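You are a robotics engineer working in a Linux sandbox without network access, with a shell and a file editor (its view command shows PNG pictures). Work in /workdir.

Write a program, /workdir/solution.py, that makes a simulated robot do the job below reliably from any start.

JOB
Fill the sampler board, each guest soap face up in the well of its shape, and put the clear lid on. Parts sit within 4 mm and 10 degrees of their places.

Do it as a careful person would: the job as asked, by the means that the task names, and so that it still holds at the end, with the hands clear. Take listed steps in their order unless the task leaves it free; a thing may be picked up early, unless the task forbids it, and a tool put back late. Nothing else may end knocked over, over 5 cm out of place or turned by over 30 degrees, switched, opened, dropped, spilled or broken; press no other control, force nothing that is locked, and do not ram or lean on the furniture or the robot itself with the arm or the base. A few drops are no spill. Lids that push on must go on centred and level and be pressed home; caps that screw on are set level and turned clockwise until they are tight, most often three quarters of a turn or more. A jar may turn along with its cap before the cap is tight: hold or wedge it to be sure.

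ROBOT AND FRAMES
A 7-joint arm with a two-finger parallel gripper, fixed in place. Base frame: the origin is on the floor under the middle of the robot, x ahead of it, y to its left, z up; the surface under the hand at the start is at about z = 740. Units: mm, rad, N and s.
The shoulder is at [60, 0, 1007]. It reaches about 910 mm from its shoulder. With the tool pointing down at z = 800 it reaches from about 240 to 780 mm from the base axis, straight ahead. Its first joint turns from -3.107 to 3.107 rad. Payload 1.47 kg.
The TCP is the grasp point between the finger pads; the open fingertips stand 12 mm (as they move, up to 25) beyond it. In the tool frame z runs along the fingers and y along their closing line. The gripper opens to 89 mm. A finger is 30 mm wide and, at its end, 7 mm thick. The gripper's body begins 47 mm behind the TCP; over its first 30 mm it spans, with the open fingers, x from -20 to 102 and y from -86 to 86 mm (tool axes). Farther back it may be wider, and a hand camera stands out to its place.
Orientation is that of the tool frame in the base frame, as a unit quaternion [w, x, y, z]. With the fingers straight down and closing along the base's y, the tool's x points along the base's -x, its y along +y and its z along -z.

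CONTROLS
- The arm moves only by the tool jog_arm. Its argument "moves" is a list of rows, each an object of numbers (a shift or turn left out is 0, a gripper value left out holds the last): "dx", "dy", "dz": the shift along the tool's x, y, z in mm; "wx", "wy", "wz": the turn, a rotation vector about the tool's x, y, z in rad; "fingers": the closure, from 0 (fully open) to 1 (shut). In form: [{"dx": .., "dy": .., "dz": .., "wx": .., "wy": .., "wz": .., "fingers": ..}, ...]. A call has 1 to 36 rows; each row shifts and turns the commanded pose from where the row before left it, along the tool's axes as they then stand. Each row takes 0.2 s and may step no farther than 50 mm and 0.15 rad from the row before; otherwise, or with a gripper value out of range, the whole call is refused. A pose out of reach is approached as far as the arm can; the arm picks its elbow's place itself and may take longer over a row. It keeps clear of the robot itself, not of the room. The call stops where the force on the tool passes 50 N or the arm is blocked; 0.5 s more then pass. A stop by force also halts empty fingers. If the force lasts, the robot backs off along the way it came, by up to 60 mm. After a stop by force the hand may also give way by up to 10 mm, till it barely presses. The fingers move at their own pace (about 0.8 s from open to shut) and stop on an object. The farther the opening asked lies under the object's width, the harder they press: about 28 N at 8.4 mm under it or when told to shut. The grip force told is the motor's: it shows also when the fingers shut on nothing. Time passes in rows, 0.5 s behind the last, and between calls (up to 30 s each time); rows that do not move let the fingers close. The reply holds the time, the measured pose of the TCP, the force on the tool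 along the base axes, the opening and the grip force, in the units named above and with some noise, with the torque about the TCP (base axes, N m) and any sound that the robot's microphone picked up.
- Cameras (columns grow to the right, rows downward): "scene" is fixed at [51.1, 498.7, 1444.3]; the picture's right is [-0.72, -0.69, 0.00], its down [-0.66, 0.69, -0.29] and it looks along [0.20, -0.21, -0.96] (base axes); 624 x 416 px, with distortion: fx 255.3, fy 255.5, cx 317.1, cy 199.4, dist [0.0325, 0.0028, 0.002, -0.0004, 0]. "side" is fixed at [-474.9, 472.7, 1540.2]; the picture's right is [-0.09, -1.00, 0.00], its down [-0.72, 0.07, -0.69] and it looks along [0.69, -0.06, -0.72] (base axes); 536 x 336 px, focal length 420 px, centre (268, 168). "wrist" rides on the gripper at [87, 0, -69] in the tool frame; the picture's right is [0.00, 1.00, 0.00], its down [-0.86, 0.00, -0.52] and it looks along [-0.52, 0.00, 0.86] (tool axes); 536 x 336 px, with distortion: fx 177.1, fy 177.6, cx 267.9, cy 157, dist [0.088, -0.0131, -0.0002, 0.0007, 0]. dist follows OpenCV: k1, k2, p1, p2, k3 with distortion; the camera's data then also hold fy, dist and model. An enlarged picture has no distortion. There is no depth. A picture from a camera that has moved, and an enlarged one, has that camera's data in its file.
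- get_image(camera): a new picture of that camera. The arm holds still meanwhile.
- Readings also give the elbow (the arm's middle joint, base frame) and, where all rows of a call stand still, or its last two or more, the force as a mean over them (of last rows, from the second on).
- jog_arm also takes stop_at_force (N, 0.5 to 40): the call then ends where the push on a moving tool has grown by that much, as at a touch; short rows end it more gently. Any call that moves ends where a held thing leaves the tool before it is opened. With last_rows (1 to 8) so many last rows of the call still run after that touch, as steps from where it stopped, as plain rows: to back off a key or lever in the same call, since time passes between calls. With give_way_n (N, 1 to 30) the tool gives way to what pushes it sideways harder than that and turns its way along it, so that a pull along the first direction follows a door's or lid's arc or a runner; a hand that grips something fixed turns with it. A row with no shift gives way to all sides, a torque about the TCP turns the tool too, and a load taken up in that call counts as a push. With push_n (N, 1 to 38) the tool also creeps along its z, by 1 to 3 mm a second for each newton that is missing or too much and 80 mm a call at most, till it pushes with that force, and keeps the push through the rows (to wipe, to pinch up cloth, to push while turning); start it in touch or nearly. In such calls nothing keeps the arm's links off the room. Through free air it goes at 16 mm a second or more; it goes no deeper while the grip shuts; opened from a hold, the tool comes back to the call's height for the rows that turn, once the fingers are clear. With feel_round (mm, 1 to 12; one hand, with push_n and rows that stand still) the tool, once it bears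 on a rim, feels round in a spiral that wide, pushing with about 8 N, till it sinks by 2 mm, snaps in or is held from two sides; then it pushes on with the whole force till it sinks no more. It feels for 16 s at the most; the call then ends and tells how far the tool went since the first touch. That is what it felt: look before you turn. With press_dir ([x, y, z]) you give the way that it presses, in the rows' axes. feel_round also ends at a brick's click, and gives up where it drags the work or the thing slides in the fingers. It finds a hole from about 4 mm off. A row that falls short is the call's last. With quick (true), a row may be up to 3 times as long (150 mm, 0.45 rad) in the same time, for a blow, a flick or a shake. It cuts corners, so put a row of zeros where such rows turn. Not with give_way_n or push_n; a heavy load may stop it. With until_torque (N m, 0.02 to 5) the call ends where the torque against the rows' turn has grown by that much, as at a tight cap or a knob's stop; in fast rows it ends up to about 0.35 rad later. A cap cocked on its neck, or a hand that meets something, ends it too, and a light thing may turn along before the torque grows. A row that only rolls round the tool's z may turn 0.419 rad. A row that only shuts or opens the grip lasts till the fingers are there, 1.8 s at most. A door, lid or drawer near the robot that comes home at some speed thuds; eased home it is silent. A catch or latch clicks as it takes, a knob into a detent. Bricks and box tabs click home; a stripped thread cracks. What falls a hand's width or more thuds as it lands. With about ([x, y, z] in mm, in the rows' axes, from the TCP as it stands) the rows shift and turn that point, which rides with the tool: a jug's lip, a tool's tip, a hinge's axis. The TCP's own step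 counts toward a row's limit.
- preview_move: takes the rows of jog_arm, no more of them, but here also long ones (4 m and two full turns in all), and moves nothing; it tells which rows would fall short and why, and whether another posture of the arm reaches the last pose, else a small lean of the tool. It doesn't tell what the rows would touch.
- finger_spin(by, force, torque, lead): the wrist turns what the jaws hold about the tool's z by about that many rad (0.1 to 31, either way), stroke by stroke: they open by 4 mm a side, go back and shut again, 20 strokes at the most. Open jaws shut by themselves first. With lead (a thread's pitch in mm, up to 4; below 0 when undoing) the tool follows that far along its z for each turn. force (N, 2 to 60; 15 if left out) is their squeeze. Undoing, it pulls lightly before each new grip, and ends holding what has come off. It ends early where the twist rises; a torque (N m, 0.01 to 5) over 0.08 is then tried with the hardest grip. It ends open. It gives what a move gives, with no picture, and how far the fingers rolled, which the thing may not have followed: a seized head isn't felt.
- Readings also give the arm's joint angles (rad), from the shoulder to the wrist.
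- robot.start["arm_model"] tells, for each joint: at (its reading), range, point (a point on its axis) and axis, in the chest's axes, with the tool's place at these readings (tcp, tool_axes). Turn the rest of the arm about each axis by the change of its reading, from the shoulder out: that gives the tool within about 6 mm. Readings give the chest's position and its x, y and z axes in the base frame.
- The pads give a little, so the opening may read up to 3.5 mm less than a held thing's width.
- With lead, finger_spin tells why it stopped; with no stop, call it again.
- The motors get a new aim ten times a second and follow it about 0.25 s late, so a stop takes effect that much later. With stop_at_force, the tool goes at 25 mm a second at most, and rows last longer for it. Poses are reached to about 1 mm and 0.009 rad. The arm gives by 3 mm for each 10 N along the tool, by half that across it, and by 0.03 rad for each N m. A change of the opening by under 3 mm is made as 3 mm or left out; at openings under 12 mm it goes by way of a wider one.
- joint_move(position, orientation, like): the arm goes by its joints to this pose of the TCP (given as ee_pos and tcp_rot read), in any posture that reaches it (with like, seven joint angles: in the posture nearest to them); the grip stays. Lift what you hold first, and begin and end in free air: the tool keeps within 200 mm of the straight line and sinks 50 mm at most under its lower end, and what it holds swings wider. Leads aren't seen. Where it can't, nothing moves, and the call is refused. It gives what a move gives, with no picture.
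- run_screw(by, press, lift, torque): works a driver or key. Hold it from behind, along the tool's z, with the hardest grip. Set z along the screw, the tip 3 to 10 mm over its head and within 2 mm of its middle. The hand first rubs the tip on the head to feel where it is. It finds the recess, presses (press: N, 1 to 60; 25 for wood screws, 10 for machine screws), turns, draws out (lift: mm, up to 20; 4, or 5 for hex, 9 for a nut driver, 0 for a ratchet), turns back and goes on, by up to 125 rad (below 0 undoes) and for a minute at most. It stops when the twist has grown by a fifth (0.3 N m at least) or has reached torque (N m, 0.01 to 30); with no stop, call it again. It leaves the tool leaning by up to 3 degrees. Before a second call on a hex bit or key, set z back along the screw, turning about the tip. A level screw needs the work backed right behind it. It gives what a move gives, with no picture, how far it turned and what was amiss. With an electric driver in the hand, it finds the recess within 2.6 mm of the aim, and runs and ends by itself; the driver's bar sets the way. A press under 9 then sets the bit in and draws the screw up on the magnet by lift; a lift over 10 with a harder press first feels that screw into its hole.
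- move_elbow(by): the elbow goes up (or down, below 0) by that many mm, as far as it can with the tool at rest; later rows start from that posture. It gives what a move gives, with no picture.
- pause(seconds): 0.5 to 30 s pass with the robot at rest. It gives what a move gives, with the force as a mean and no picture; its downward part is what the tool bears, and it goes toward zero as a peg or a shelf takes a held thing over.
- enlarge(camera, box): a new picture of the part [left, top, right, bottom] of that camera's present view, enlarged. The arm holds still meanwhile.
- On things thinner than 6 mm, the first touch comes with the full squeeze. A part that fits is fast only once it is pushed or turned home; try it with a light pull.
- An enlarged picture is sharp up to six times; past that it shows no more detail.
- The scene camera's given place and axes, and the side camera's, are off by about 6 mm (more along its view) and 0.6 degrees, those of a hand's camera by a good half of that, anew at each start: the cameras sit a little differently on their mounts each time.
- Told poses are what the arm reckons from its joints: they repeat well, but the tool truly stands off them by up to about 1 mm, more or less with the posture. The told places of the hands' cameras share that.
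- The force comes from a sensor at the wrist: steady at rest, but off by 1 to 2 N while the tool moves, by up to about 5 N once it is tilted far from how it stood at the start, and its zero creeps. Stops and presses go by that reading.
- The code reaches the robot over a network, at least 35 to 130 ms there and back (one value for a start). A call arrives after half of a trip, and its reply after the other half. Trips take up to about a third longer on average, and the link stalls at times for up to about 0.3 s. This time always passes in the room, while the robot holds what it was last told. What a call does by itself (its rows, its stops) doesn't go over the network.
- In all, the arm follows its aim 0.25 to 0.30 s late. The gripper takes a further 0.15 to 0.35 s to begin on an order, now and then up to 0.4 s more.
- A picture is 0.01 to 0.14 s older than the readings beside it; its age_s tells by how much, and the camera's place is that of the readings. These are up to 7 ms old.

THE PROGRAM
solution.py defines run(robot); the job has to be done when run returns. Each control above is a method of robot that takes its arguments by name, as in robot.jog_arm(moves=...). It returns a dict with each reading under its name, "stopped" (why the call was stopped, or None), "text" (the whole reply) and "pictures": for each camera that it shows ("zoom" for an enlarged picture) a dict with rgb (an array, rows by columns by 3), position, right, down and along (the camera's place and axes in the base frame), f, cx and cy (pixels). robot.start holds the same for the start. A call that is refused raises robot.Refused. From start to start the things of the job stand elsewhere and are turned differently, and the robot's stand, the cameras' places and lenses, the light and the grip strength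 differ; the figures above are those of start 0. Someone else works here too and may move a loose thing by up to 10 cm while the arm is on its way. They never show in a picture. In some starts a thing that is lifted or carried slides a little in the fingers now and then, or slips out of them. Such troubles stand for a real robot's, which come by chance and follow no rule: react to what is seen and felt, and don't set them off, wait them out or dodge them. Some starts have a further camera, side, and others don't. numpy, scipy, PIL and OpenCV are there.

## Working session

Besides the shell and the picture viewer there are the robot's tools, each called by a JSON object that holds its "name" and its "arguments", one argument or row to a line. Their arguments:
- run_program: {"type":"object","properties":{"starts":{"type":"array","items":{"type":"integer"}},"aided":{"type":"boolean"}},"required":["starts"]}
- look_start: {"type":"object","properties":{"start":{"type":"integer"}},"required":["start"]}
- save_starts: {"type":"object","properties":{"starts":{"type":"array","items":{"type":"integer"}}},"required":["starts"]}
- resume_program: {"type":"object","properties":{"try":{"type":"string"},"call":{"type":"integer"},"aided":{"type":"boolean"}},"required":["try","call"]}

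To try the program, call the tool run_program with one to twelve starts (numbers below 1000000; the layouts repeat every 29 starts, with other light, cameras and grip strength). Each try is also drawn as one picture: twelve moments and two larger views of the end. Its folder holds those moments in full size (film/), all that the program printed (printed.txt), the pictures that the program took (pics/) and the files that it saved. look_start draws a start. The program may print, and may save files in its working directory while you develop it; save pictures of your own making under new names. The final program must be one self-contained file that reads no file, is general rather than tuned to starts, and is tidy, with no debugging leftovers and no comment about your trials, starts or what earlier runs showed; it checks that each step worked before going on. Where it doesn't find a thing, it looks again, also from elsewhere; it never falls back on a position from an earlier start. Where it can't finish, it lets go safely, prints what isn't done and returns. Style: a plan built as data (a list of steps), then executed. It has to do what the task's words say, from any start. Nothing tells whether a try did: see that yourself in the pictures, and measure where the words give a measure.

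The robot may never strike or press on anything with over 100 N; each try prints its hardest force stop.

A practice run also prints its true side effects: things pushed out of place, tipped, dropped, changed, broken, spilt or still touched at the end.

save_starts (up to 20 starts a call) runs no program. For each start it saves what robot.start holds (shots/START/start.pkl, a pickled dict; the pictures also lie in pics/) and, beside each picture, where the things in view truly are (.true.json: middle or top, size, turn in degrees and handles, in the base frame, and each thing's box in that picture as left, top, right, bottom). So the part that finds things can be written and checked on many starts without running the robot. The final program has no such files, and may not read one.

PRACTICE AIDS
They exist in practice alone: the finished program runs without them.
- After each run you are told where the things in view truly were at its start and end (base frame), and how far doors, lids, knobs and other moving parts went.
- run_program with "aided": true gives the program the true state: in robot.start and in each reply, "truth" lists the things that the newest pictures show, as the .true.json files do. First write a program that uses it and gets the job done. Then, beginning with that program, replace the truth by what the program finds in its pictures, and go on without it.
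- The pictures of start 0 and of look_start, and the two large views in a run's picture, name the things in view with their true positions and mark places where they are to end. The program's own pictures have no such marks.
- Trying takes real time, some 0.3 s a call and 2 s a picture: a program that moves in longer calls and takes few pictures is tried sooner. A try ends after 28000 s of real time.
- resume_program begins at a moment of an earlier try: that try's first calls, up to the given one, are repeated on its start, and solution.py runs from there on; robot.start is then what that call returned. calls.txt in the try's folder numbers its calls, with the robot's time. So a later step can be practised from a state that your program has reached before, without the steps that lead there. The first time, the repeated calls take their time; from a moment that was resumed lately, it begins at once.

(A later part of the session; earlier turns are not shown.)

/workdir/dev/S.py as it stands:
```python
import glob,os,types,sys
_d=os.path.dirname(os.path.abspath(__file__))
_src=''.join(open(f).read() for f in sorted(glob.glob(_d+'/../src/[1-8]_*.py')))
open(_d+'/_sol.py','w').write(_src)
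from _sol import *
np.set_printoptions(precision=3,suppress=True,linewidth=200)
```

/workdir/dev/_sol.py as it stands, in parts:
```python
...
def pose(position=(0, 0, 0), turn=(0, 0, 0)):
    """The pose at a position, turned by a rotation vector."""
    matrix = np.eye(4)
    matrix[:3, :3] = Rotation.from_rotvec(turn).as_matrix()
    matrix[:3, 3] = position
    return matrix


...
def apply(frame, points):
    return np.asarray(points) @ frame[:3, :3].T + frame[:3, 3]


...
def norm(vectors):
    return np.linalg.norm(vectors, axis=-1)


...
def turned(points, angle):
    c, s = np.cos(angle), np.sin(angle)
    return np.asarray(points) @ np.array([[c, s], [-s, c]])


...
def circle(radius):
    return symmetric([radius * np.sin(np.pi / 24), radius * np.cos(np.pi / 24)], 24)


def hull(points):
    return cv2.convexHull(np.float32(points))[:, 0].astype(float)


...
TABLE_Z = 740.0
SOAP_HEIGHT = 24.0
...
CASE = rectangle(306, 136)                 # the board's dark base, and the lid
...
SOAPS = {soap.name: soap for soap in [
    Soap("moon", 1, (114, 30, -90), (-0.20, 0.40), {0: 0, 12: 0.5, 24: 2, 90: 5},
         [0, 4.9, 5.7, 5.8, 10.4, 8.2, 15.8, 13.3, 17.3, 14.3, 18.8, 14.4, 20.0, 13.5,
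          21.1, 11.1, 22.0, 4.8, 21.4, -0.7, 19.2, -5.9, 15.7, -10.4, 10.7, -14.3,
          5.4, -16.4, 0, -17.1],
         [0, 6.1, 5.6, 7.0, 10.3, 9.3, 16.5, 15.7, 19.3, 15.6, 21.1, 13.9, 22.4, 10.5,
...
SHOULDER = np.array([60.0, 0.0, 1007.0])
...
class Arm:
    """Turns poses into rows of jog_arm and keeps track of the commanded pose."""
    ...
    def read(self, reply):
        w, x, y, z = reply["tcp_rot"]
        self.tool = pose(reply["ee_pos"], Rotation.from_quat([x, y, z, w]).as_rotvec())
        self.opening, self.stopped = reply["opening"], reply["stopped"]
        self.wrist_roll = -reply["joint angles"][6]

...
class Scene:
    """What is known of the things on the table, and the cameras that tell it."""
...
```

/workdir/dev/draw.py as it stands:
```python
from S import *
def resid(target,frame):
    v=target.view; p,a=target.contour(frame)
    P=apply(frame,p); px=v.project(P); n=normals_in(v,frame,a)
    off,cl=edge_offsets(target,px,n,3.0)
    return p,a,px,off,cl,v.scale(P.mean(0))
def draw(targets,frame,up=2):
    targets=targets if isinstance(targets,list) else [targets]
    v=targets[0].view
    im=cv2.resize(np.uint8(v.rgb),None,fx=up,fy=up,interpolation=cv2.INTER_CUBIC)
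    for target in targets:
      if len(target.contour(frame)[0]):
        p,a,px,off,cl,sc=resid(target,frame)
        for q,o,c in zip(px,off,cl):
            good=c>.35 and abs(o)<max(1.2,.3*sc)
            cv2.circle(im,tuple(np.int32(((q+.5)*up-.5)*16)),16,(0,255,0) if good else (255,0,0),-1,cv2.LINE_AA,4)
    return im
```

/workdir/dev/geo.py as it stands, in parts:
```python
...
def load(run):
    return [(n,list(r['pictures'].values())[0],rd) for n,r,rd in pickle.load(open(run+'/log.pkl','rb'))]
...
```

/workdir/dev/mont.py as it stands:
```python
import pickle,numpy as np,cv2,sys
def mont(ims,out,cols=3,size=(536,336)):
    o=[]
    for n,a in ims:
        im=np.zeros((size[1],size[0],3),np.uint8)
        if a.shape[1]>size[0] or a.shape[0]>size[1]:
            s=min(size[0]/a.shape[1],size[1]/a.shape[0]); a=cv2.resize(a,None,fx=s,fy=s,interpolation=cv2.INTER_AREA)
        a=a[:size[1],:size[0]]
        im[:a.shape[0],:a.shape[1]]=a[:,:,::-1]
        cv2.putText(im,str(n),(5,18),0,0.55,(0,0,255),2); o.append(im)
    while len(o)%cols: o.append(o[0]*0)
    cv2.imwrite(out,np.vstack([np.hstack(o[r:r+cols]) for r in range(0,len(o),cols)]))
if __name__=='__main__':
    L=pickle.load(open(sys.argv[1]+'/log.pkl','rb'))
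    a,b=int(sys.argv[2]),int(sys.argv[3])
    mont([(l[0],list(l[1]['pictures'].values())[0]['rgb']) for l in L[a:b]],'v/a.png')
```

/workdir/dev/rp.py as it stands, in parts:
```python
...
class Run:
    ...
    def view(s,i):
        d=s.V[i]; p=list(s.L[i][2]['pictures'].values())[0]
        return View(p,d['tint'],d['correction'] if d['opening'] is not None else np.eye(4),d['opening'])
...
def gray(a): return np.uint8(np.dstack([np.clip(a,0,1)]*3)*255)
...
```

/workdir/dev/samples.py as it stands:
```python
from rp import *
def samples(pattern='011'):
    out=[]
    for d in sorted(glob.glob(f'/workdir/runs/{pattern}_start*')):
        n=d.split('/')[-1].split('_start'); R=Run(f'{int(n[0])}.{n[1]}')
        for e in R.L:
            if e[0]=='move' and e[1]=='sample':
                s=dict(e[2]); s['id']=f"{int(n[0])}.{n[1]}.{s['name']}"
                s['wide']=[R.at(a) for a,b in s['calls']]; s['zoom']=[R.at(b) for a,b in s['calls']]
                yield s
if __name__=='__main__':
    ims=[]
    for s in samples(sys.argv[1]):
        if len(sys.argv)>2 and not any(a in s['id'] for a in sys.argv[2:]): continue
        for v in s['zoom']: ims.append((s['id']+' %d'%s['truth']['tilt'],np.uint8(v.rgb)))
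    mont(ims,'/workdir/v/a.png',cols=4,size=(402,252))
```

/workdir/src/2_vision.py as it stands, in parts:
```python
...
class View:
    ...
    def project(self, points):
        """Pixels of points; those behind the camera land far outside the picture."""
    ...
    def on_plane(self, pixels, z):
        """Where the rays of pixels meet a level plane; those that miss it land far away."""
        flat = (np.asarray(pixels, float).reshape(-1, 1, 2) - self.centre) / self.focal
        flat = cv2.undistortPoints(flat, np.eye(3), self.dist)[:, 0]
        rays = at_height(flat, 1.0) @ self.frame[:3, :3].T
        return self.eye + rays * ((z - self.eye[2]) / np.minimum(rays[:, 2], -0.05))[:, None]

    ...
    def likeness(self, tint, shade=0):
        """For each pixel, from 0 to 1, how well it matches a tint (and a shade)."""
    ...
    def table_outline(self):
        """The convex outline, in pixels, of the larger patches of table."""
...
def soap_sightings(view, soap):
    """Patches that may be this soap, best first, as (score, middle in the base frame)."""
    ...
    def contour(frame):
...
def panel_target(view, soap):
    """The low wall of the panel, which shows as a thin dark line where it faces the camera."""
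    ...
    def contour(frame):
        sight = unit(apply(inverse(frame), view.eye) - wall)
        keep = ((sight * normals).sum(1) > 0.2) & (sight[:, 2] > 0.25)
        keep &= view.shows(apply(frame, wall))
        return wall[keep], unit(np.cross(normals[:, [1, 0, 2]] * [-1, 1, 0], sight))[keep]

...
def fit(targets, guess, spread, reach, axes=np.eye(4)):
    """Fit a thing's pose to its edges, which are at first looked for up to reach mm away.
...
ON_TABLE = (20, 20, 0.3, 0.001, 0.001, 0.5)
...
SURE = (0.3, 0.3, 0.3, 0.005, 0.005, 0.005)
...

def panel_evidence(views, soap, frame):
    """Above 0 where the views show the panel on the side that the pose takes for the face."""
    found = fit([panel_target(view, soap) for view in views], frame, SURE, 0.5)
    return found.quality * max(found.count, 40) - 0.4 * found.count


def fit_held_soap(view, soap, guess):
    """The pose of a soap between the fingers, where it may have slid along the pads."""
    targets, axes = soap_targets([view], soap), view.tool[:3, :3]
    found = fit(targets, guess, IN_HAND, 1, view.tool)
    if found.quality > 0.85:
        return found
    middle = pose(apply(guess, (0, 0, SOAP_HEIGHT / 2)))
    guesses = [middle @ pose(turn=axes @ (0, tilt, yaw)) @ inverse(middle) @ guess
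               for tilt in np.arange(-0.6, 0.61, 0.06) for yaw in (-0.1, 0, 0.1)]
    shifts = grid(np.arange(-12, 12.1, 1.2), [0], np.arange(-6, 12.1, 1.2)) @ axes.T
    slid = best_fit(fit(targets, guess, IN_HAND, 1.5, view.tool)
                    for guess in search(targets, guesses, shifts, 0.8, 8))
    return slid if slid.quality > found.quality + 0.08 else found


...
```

View /workdir/v/a.png

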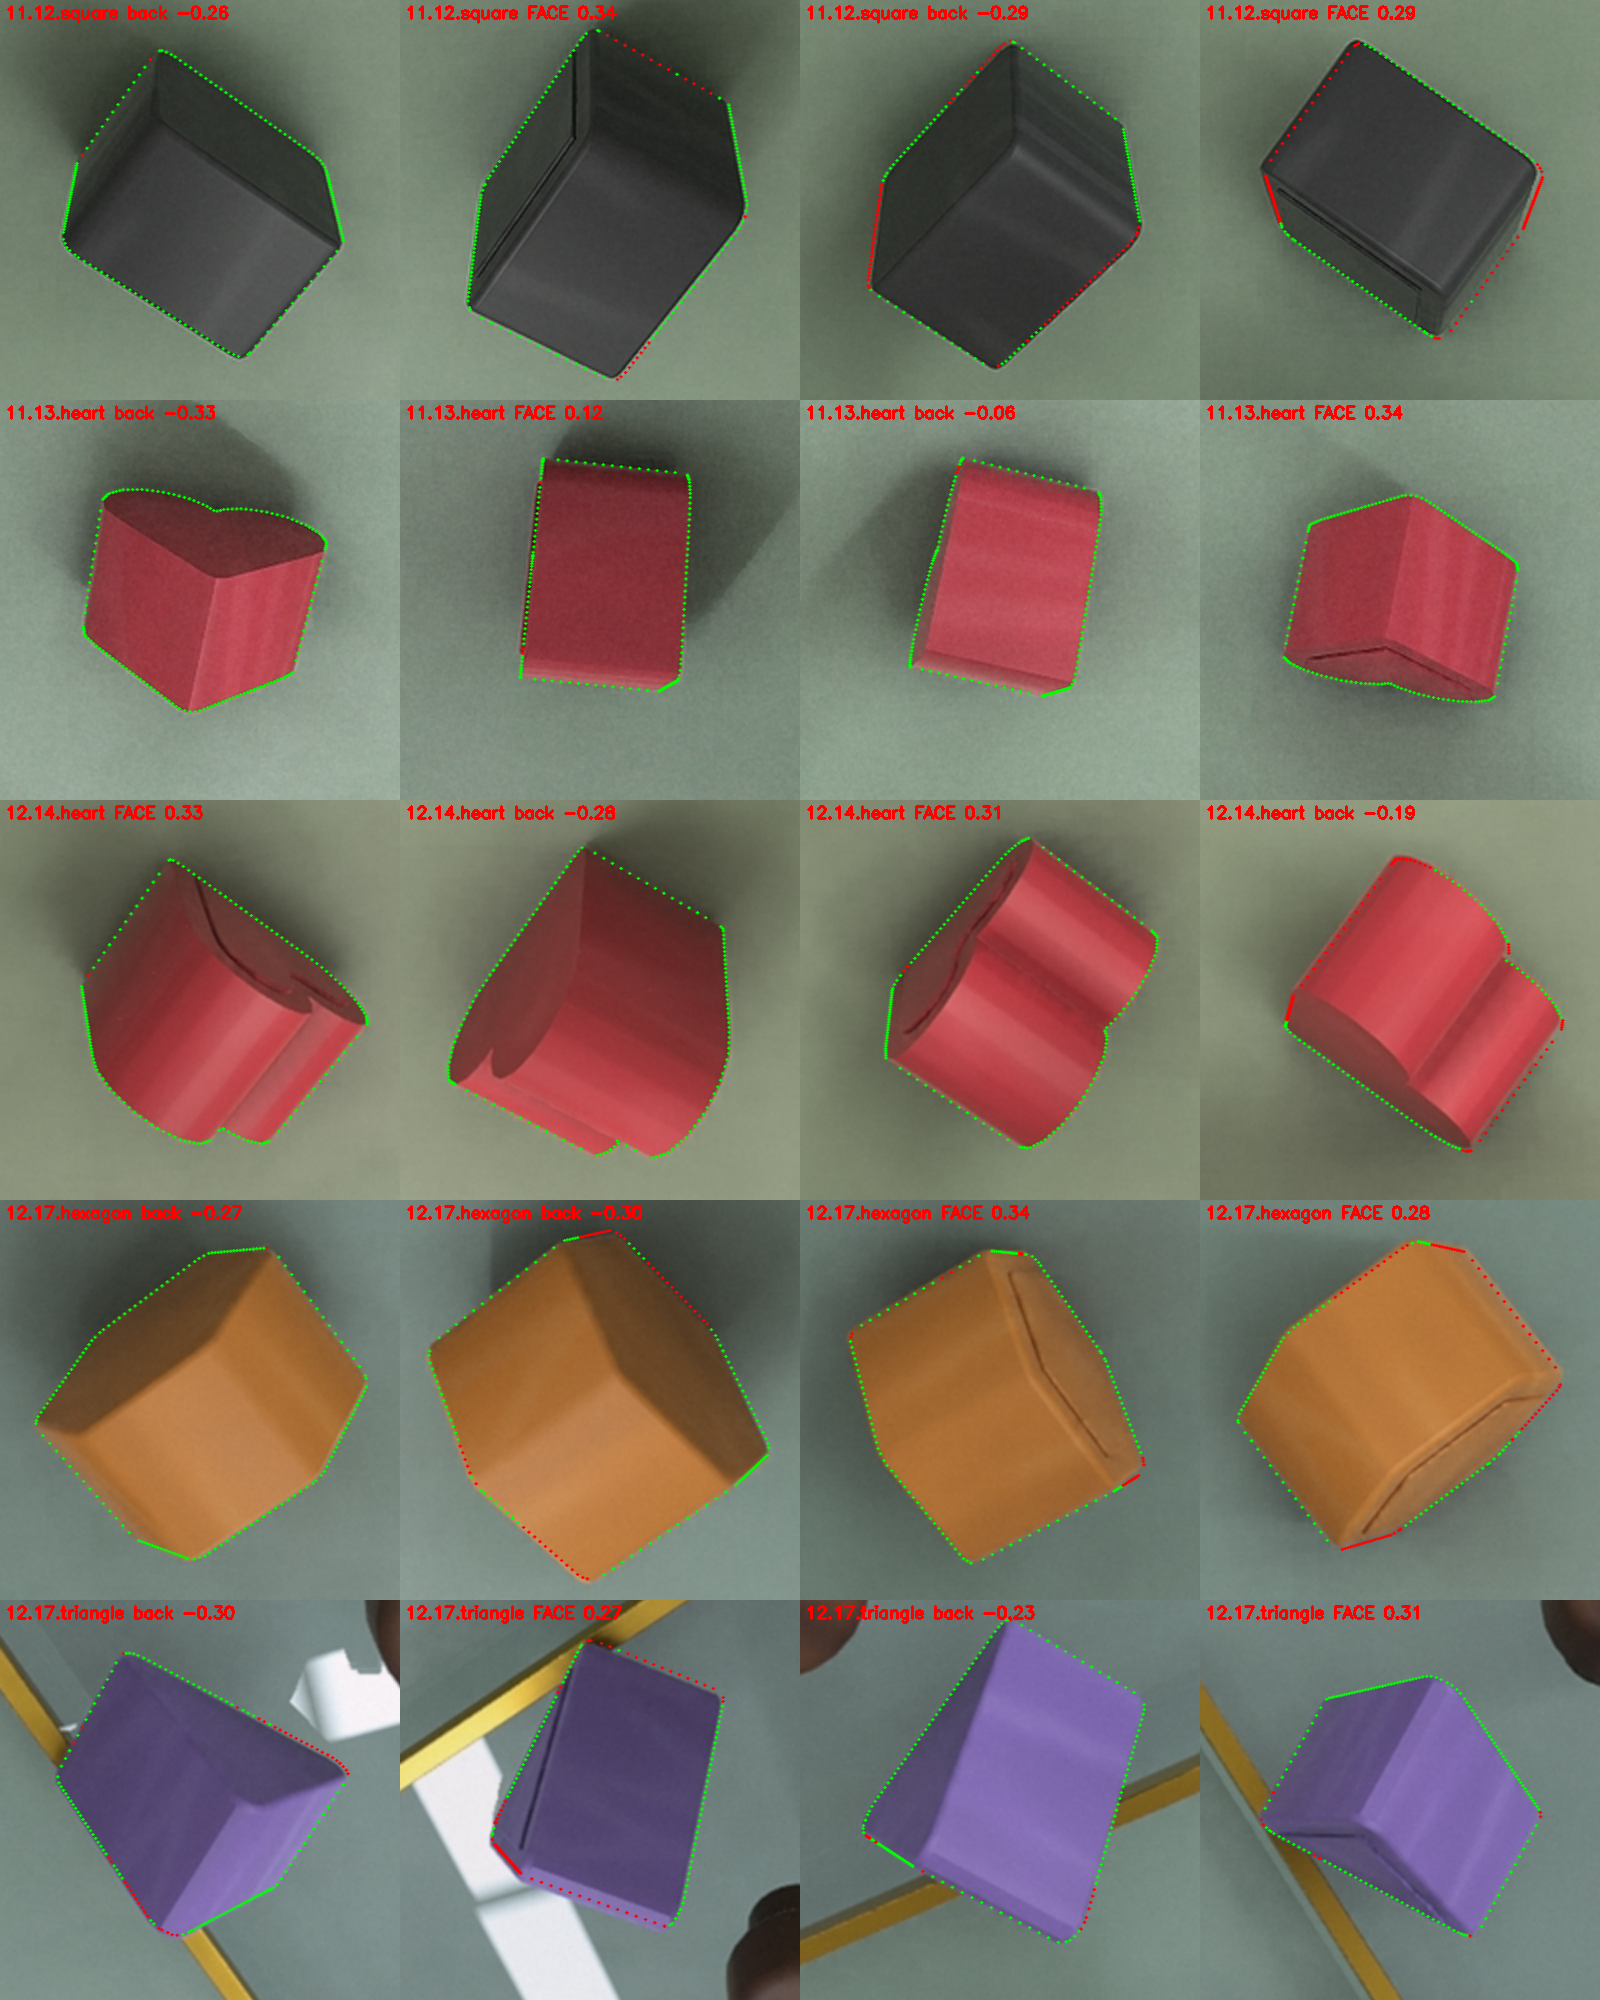

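```bash
cd /workdir && python3 - <<'EOF'
s=open('src/2_vision.py').read()
old=s[s.index("def panel_evidence("):s.index("def fit_held_soap(")]
new='''def panel_evidence(views, soap, frame):
    """Above 0 where the views show the panel on the side that the pose takes for the face."""
    fits = [fit([panel_target(view, soap)], frame, SURE, 0.8) for view in views]
    return sum(found.quality * max(found.count, 40) - 0.35 * found.count for found in fits)


'''
s=s.replace(old,new).replace("(sight[:, 2] > 0.25)","(sight[:, 2] > 0.15)")
open('src/2_vision.py','w').write(s)
EOF
cd dev && cat > t8.py <<'EOF'
from samples import *
FL=pose((0,0,SOAP_HEIGHT),(0,np.pi,0))
for run in ('011','012'):
    res=pickle.load(open('/tmp/t6_%s.pkl'%run,'rb'))
    for s in samples(run):
        so=SOAPS[s['name']]; F=res[s['id']]; c=apply(F,(0,0,12))
        e=[[panel_evidence([v],so,G) for v in s['zoom']] for G in (F,F@FL)]
        sg=[' '.join('%.2f@%d'%(sc,norm((m-c)[:2])) for sc,m in soap_sightings(v,so)) for v in s['wide']]
        print('%-15s %3d'%(s['id'],s['truth']['tilt']),np.int32(e[0]),np.int32(e[1]),'|'.join(sg))
EOF
python3 t8.py
cat > t9.py <<'EOF'
from rp import *
for st in range(4,12):
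    R=Run('10.%d'%st); q=np.array([e[2]['joint angles'] for e in R.L if e[0]=='jog_arm'])
    print(st,'elbow calls',sum(e[0]=='move_elbow' for e in R.L),'min',q.min(0),'max',q.max(0))
    o=[]
    for f in R.fits:
        if f['who'] in ('is_seated',):
            v=R.view(f['views'][0]); so=SOAPS[f['vars']['soap']]
            o.append('%s %.0f/%d'%(so.name[:3],panel_evidence([v],so,f['frame']),len(panel_target(v,so).contour(f['frame'])[0])))
    print('  seated',' '.join(o))
    o=[]; best={}
    for f in R.fits:
        if f['who']=='<genexpr>' and f['spread']==ON_TABLE and f['kind'].startswith('soap') and f['quality']>best.get(f['call'],{'quality':.75})['quality']: best[f['call']]=f
    for f in best.values():
        v=R.view(f['views'][0]); so=SOAPS[f['vars']['soap']]
        o.append('%s %.0f/%d'%(so.name[:3],panel_evidence([v],so,f['frame']),len(panel_target(v,so).contour(f['frame'])[0])))
    print('  standing',' '.join(o))
EOF
python3 t9.py
```

```text
11.12.clover      0 [15 19 19 13] [0 0 0 0] 0.86@9|0.87@16|0.90@15|0.88@9
11.12.heart      90 [ 0  0 25  0] [  0 -19   0   0] 0.86@8|0.86@18|0.70@20|0.86@12
11.12.hexagon     0 [11 22 21 11] [0 0 0 0] 0.79@14|0.64@20|0.81@21 0.68@267|0.80@12
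11.12.triangle    0 [21 21 22 21] [0 0 0 0] 0.97@1|0.98@2|0.99@0|0.98@2
11.12.star       90 [ 0 20  0 17] [-12   0 -11   0] 0.96@3|0.96@4|0.98@5|0.98@4
11.12.square     90 [ 0 33  0 15] [ -9   0 -15   0] 0.90@7|0.96@7|0.93@8|0.99@5
11.12.diamond    90 [30 15  0  0] [  0   0 -16   0] 1.00@2|1.00@3|1.00@3|1.00@1
11.13.triangle  180 [0 0 0 0] [ -9 -10 -11   0] 0.87@0|0.89@3|0.97@0|0.91@1
11.13.clover      0 [17 20 19 11] [0 0 0 0] 0.89@10|0.91@13|0.91@14|0.91@9
11.13.drop       90 [ 0 24  0  0] [  0   0 -16   0] 0.98@3|0.95@2|0.98@1|0.99@1
11.13.oval       90 [ 0  0 32  0] [  0 -16   0   0] 0.79@14|0.51@22|0.72@21|0.76@12
11.13.moon        0 [24 24 22 16] [0 0 0 0] 0.98@0|0.93@0|0.97@1|0.96@3
11.13.hexagon   180 [0 0 0 0] [-11  -9 -11   0] 0.96@0|0.94@0|0.98@1|0.98@2 0.33@125
11.13.heart      90 [ 0  0  0 32] [-13   0   0   0] 0.92@1|0.94@1|0.94@1|0.96@2
12.14.square      0 [16 16 17  0] [0 0 0 0] 0.75@12|0.80@19|0.79@12|0.76@0
12.14.diamond    78 [ 0  0 31  0] [0 0 0 0] 0.90@7|0.90@10|0.97@10|0.90@5
12.14.star       28 [ 0  6 21 21] [0 0 0 0] 0.97@5|0.97@10|0.97@10|0.97@6
12.14.clover     48 [20 25 20 25] [0 0 0 0] 0.96@6|0.98@11|0.94@11|0.98@4
12.14.heart      90 [36  0 12  0] [  0 -17   0  16] 0.93@3|0.94@3|0.95@3 0.31@170|0.96@4
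12.14.drop        0 [17 17 17  9] [0 0 0 0] 0.80@15|0.72@22|0.86@18|0.89@11
12.14.hexagon     0 [21 22 21 21] [0 0 0 0] 0.84@13|0.69@19|0.78@20|0.83@12
12.15.square     90 [ 0  0 34  0] [-16 -15   0   0] 0.52@16|0.49@25|0.36@24|0.72@3
12.15.diamond     0 [31 15 26 15] [0 0 0 0] 0.73@14|0.62@16|0.65@15|0.73@8
12.15.hexagon    62 [29 20  0 29] [0 0 0 0] |0.83@13||0.68@230 0.36@264 0.34@72
12.15.oval      180 [0 0 0 0] [-13  -7  -7   0] 0.93@10|0.90@18|0.90@14|0.88@3
12.15.star        0 [11 20 16 16] [0 0 0 0] |||
12.16.square      0 [16 33 33  0] [0 0 0 0] 0.81@12|0.76@17|0.81@16|0.76@9
12.16.heart      90 [ 0  0 24  0] [  0 -13   0   0] 0.98@6|0.89@17|0.98@11|0.97@9
12.16.hexagon    90 [27 21  0  0] [  0   0  11 -16] 0.71@4||0.67@104 0.61@98 0.35@68 0.30@76|0.55@88 0.34@73
12.16.moon        0 [18 21 27 11] [0 0 0 0] 0.92@16|0.69@23|0.95@18|0.96@11
12.16.triangle    0 [21 21 22 21] [0 0 0 0] 0.74@14|0.63@19|0.81@22|0.84@12
12.17.square     40 [33 16  0 16] [0 0 0 0] 0.86@9|0.93@8|0.90@8|0.92@7
12.17.diamond     0 [14 31 30  0] [0 0 0 0] 0.81@10 0.68@285|0.55@19|0.53@12|0.61@8
12.17.clover      0 [17 20 20  9] [0 0 0 0] 0.87@10|0.84@15|0.88@15|0.93@10
12.17.hexagon    90 [ 0  0 22 33] [  5 -11   0   0] 0.92@3 0.78@183|0.91@5 0.36@173|0.96@4 0.63@207 0.46@197|0.96@4 0.37@148
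12.17.triangle   90 [ 0 21  0 40] [-20   0  21   0] 0.80@14|0.76@20|0.90@17|0.83@10
12.18.diamond    22 [31 30 15 14] [0 0 0 0] 0.73@13|0.61@19|0.92@12|0.93@7
12.18.oval       53 [31 20 30 29] [0 0 0 0] 0.97@6|0.97@12|0.93@10|0.88@6
12.18.star        0 [20 20 20 11] [0 0 0 0] 0.87@15|0.88@22|0.94@22|0.97@12
12.18.moon       29 [10 27 20 31] [0 0 0 0] 0.94@8|0.96@9|0.94@12|0.95@5
12.18.hexagon     0 [22 22 22 11] [0 0 0 0] 0.80@14|0.72@20|0.81@20|0.84@11
4 elbow calls 5 min [ 0.546 -1.37  -2.688  0.7   -1.525  0.162 -1.169] max [ 2.955  0.415 -1.155  2.71   0.361  1.384  1.943]
  seated moo 22/34 sta 17/26 tri 21/34 hea 19/29 hex 22/34 clo 18/28 dia 16/24 dro 18/27 ova 12/19
  standing moo 20/32 sta 16/25 tri 0/0 tri 22/34 hea 23/35 hex 21/33 clo 16/24 dia 16/24 dia 14/24 squ 18/27 dro 26/40 dro 23/36 ova 24/37
5 elbow calls 0 min [ 0.492 -0.307 -0.712  0.948 -0.445  0.033 -1.597] max [1.845 1.138 0.187 2.836 0.562 1.398 1.792]
  seated moo 13/20 sta 16/25 tri 21/33 hea 19/29 hex 21/33 clo 16/24 dia 15/23 squ 18/27 dro 18/27 ova 12/19 moo 27/42 sta 17/26 tri 22/34 hea 14/33 hex 21/33 clo 12/31 dia 16/24 squ 17/26 dro 10/18 ova 18/28
  standing moo 0/0 moo 0/0 sta 16/24 tri 22/35 hea 21/32 hex 11/17 clo 20/30 clo 16/24 dia 0/0 dia 14/24 squ 18/27 dro 19/31 ova 23/35
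6 elbow calls 3 min [-0.112 -0.951 -1.6    0.82  -0.922  0.478 -2.039] max [2.204 1.225 0.082 2.995 0.782 1.272 1.831]
  seated moo 21/34 sta 16/25 tri 21/33 hea 29/44 hex 21/33 clo 17/26 dia 16/24 squ 18/27 dro 0/0 ova 12/19 moo 27/42 sta 17/26 tri 22/34 hea 17/33 hex 22/34 clo 15/31 dia 31/47 squ 17/27 dro 9/18 ova 18/28
  standing moo 16/26 sta 21/33 tri 21/33 hea 8/12 hex 12/18 clo 16/24 dia 0/0 dia 10/24 squ 17/26 squ 18/27 dro 20/31 ova 19/27
7 elbow calls 1 min [ 0.047 -0.721 -1.339  0.826 -0.846  0.452 -1.957] max [1.817 1.14  0.117 2.986 0.578 1.391 1.777]
  seated moo 22/34 sta 16/25 tri 21/34 hea 20/30 hex 22/34 clo 16/24 dia 16/24 squ 17/26 dro 15/23
  standing moo 20/33 moo 17/26 moo 21/32 sta 16/24 tri 21/33 hea 14/22 hex 22/34 clo 16/24 dia 16/24 dia 31/48 squ 17/26 dro 14/22 ova 0/0 ova 10/19 ova 0/0 ova 10/19
8 elbow calls 1 min [-1.3   -0.621 -0.492  0.817 -0.859  0.435 -1.531] max [0.958 1.157 1.41  2.869 0.513 1.532 2.374]
  seated moo 28/43 sta 21/33 tri 21/33 hea 19/29 hex 21/33 clo 19/27 dia 16/24 squ 18/27 dro 18/28 ova 12/19 moo 27/42 sta 3/32 tri 21/33 hea 10/27 hex 11/17 clo 15/31 dia 16/24 squ 15/26 dro -3/27 ova 21/32
  standing moo 21/32 sta 16/24 tri 21/34 hea 16/25 hex 22/34 clo 15/23 dia 15/23 squ 18/27 squ 18/27 dro 15/23 ova 0/0 ova 9/14 ova 10/15
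9 elbow calls 0 min [-0.874 -0.592 -0.426  0.696 -0.517  0.482 -1.836] max [0.421 1.037 0.805 2.971 0.363 1.464 1.909]
  seated moo 28/43 sta 21/33 tri 22/34 hea 19/29 hex 21/33 clo 17/26 dia 16/24 squ 18/27 dro 18/28 ova 12/19 moo 27/42 sta 17/33 tri 22/34 hea 15/33 hex 21/33 clo 10/31 dia 16/24 squ 17/26 dro 7/23 ova 18/28
  standing moo 21/34 sta 16/24 tri 21/33 hea 17/26 hex 22/34 clo 18/27 dia 16/24 squ 17/26 dro 15/23 ova 18/28
10 elbow calls 0 min [-0.654 -0.675 -0.677  1.395 -0.534  0.433 -2.353] max [0.887 0.813 0.482 2.997 0.482 1.25  1.937]
  seated moo 28/43 sta 16/25 tri 21/33 hea 19/29 hex 21/33 clo 21/32 dia 16/24 squ 17/26 dro 15/23 ova 12/19 moo 27/42 sta 15/32 tri 21/33 hea 17/27 hex 11/17 clo 16/31 dia 16/24 squ 17/26 dro 10/27 ova 21/32
  standing moo 21/32 moo 22/34 sta 16/25 tri 21/33 hea 21/32 hex 12/18 clo 18/27 dia 16/24 squ 34/52 dro 12/19 ova 16/24
11 elbow calls 0 min [ 0.148 -0.293 -0.766  0.445 -0.195  0.438 -2.525] max [2.072 1.272 0.208 2.255 0.85  1.592 1.62 ]
  seated moo 25/38 sta 16/25 tri 21/33 hea 19/29 hex 21/33 clo 0/1 dia 16/24 squ 18/27 dro 9/14 ova 12/19 moo 22/47 sta 8/25 tri 0/0 hea 21/31 hex 21/34 clo 16/27 dia 13/47 squ 0/0 dro 0/0 ova 10/39
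  standing moo 19/32 sta 12/19 tri 0/0 hea 15/23 hex 22/34 clo 18/27 dia 0/0 squ 18/27 dro 23/36 dro 12/19 ova 20/31 ova 13/25
```

```bash
cd /workdir/dev && cat > t10.py <<'EOF'
from draw import *
from mont import mont
import pickle,json
class Rb:
    def __init__(s,st): s.start=st
ims=[]
for n in range(29):
    st=pickle.load(open(f'../shots/{n}/start.pkl','rb')); r=Rb(st); sc=Scene(r,Arm(r))
    for v in sc.first_views.values():
        o=v.table_outline()
        if o is not None:
            c=v.on_plane(o,TABLE_Z)[:,:2]; sc.table=hull(np.vstack([sc.table,c[norm(c)<1500]]))
    im=np.full((300,300,3),255,np.uint8); P=lambda p:np.int32(np.c_[150-np.atleast_2d(p)[:,1]/8,200-np.atleast_2d(p)[:,0]/8])
    cv2.polylines(im,[P(sc.table)],True,(0,150,0),2)
    for r_ in (400,640): cv2.circle(im,tuple(P(SHOULDER[:2])[0]),r_//8,(200,200,200),1)
    for t in json.load(open(f'../shots/{n}/pics/000_scene.true.json'))['things']:
        if t['size'][0]>100: cv2.polylines(im,[P(turned(CASE,np.radians(t['yaw']))+t['centre'][:2])],True,(200,100,0) if 'board' in t['name'] else (0,0,255),1)
        else: cv2.circle(im,tuple(P(t['centre'][:2])[0]),3,(255,0,0),-1)
    ims.append((n,im))
mont(ims,'/workdir/v/a.png',cols=6,size=(300,300))
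EOF
python3 t10.py
```

```text
(no output)
```

View /workdir/v/a.png

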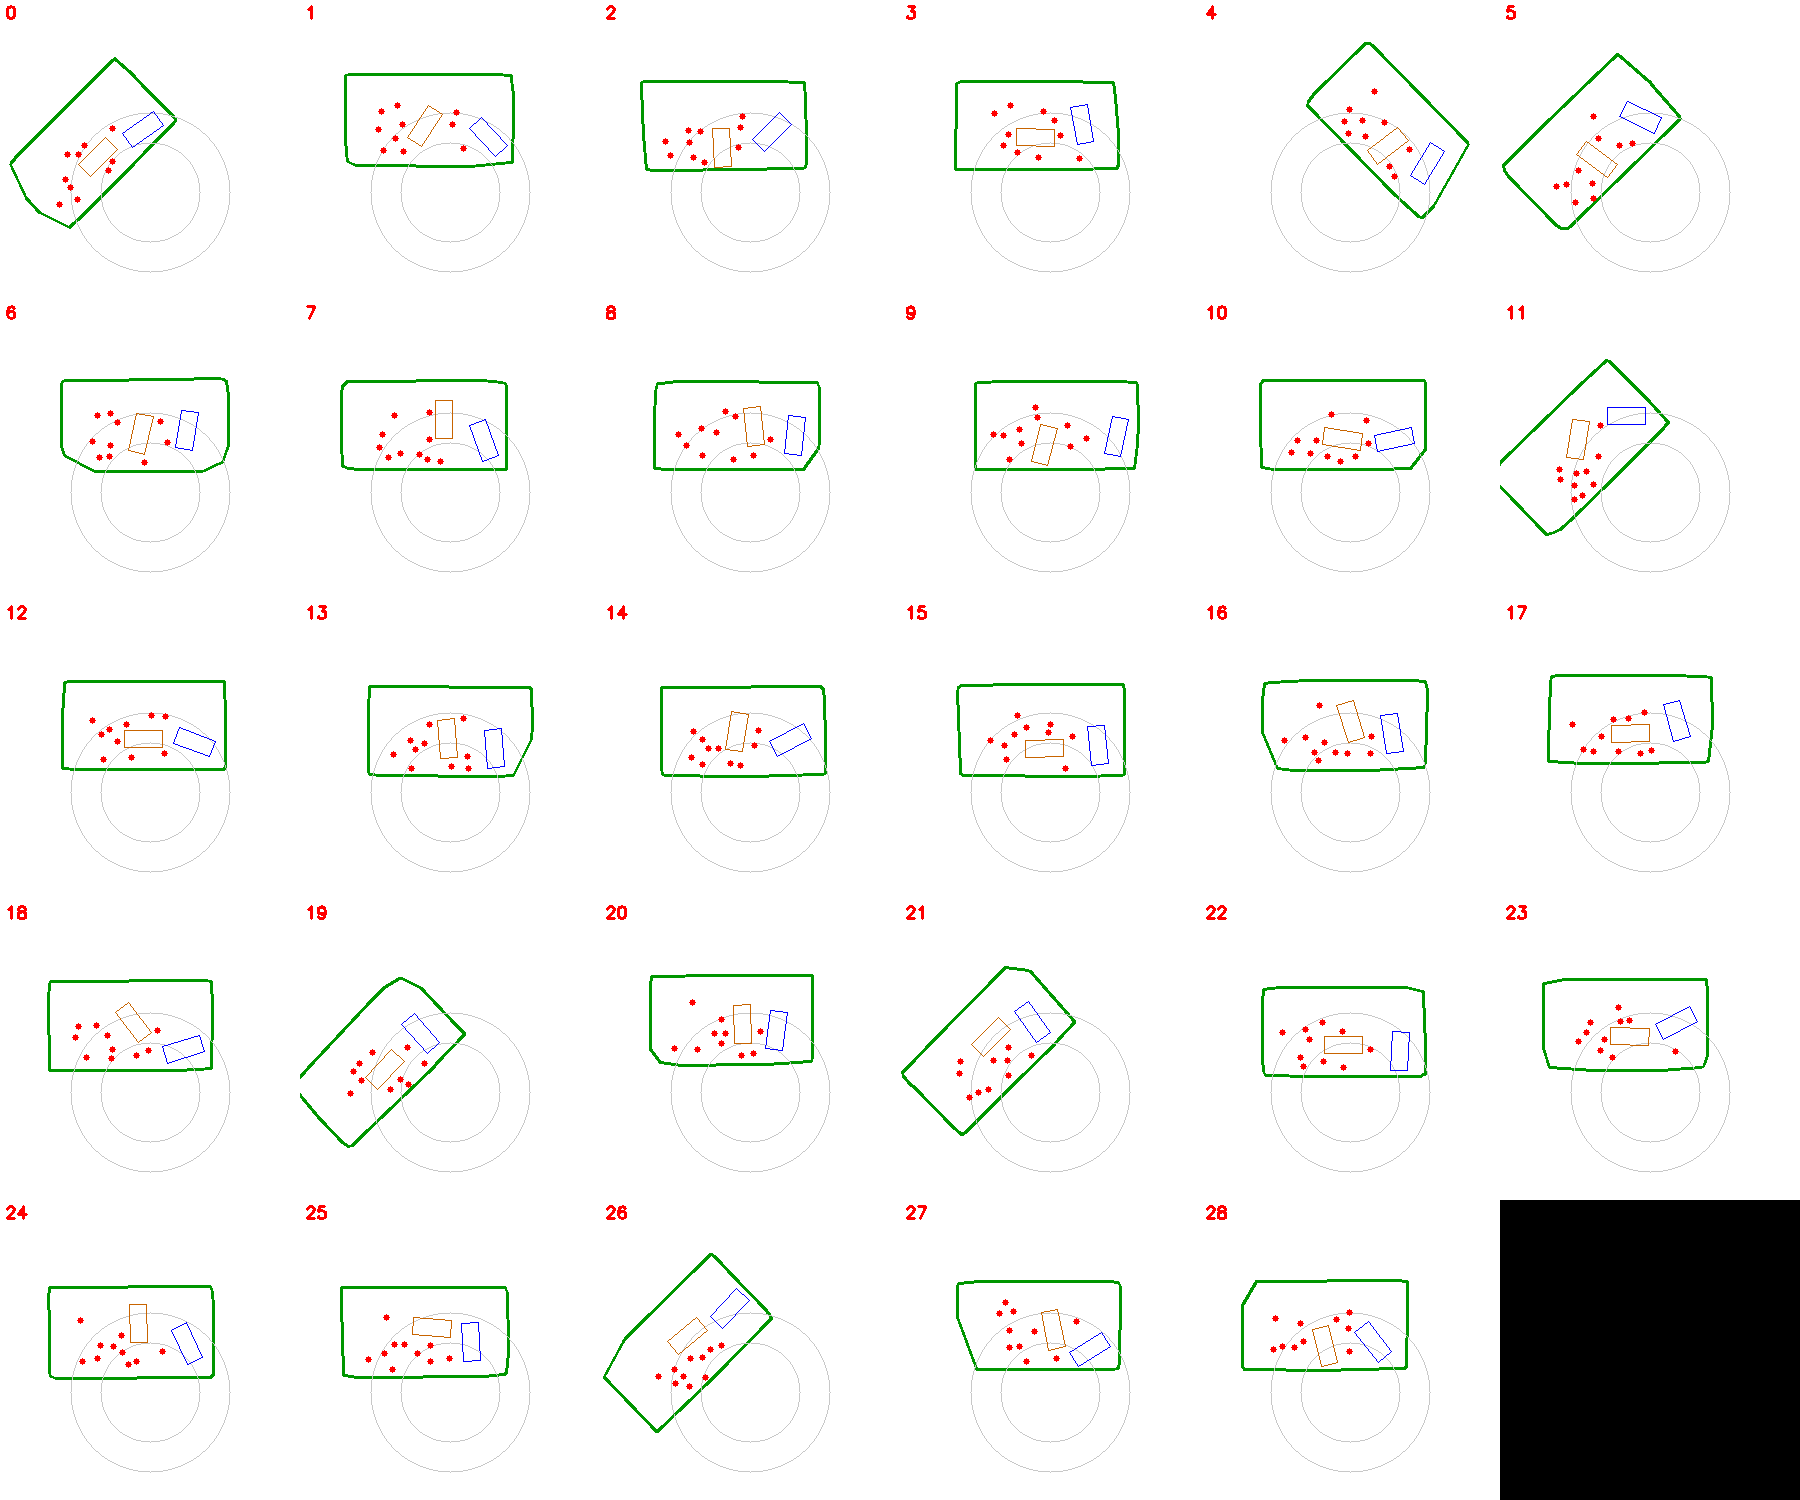

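```bash
cd /workdir/dev && cat > t11.py <<'EOF'
from samples import *
ims=[]
for s in samples('012'):
    if s['id'] in sys.argv[1:]:
        so=SOAPS[s['name']]
        for v in (s['wide'][0],s['wide'][2]):
            ims.append((s['id'],np.uint8(v.rgb))); ims.append(('',gray(v.likeness(so.tint,so.shade))))
            px=np.int32(v.project(np.array(s['truth']['centre'])+[0,0,10])); print(s['id'],v.tint[px[1],px[0]],v.light[px[1],px[0]])
mont(ims,'/workdir/v/a.png',cols=4)
EOF
python3 t11.py 12.15.star 12.15.hexagon 12.16.hexagon 12.17.hexagon
```

```text
12.15.hexagon [ 0.601 -0.584] -0.5044708
12.15.hexagon [ 0.498 -0.406] 0.011081696
12.15.star [ 0.262 -0.703] 0.059494972
12.15.star [ 0.271 -0.748] -0.009644508
12.16.hexagon [ 0.49  -0.428] 0.018565655
12.16.hexagon [ 0.545 -0.612] -0.12877083
12.17.hexagon [ 0.521 -0.425] 0.0017876625
12.17.hexagon [ 0.567 -0.6  ] -0.17597818
```

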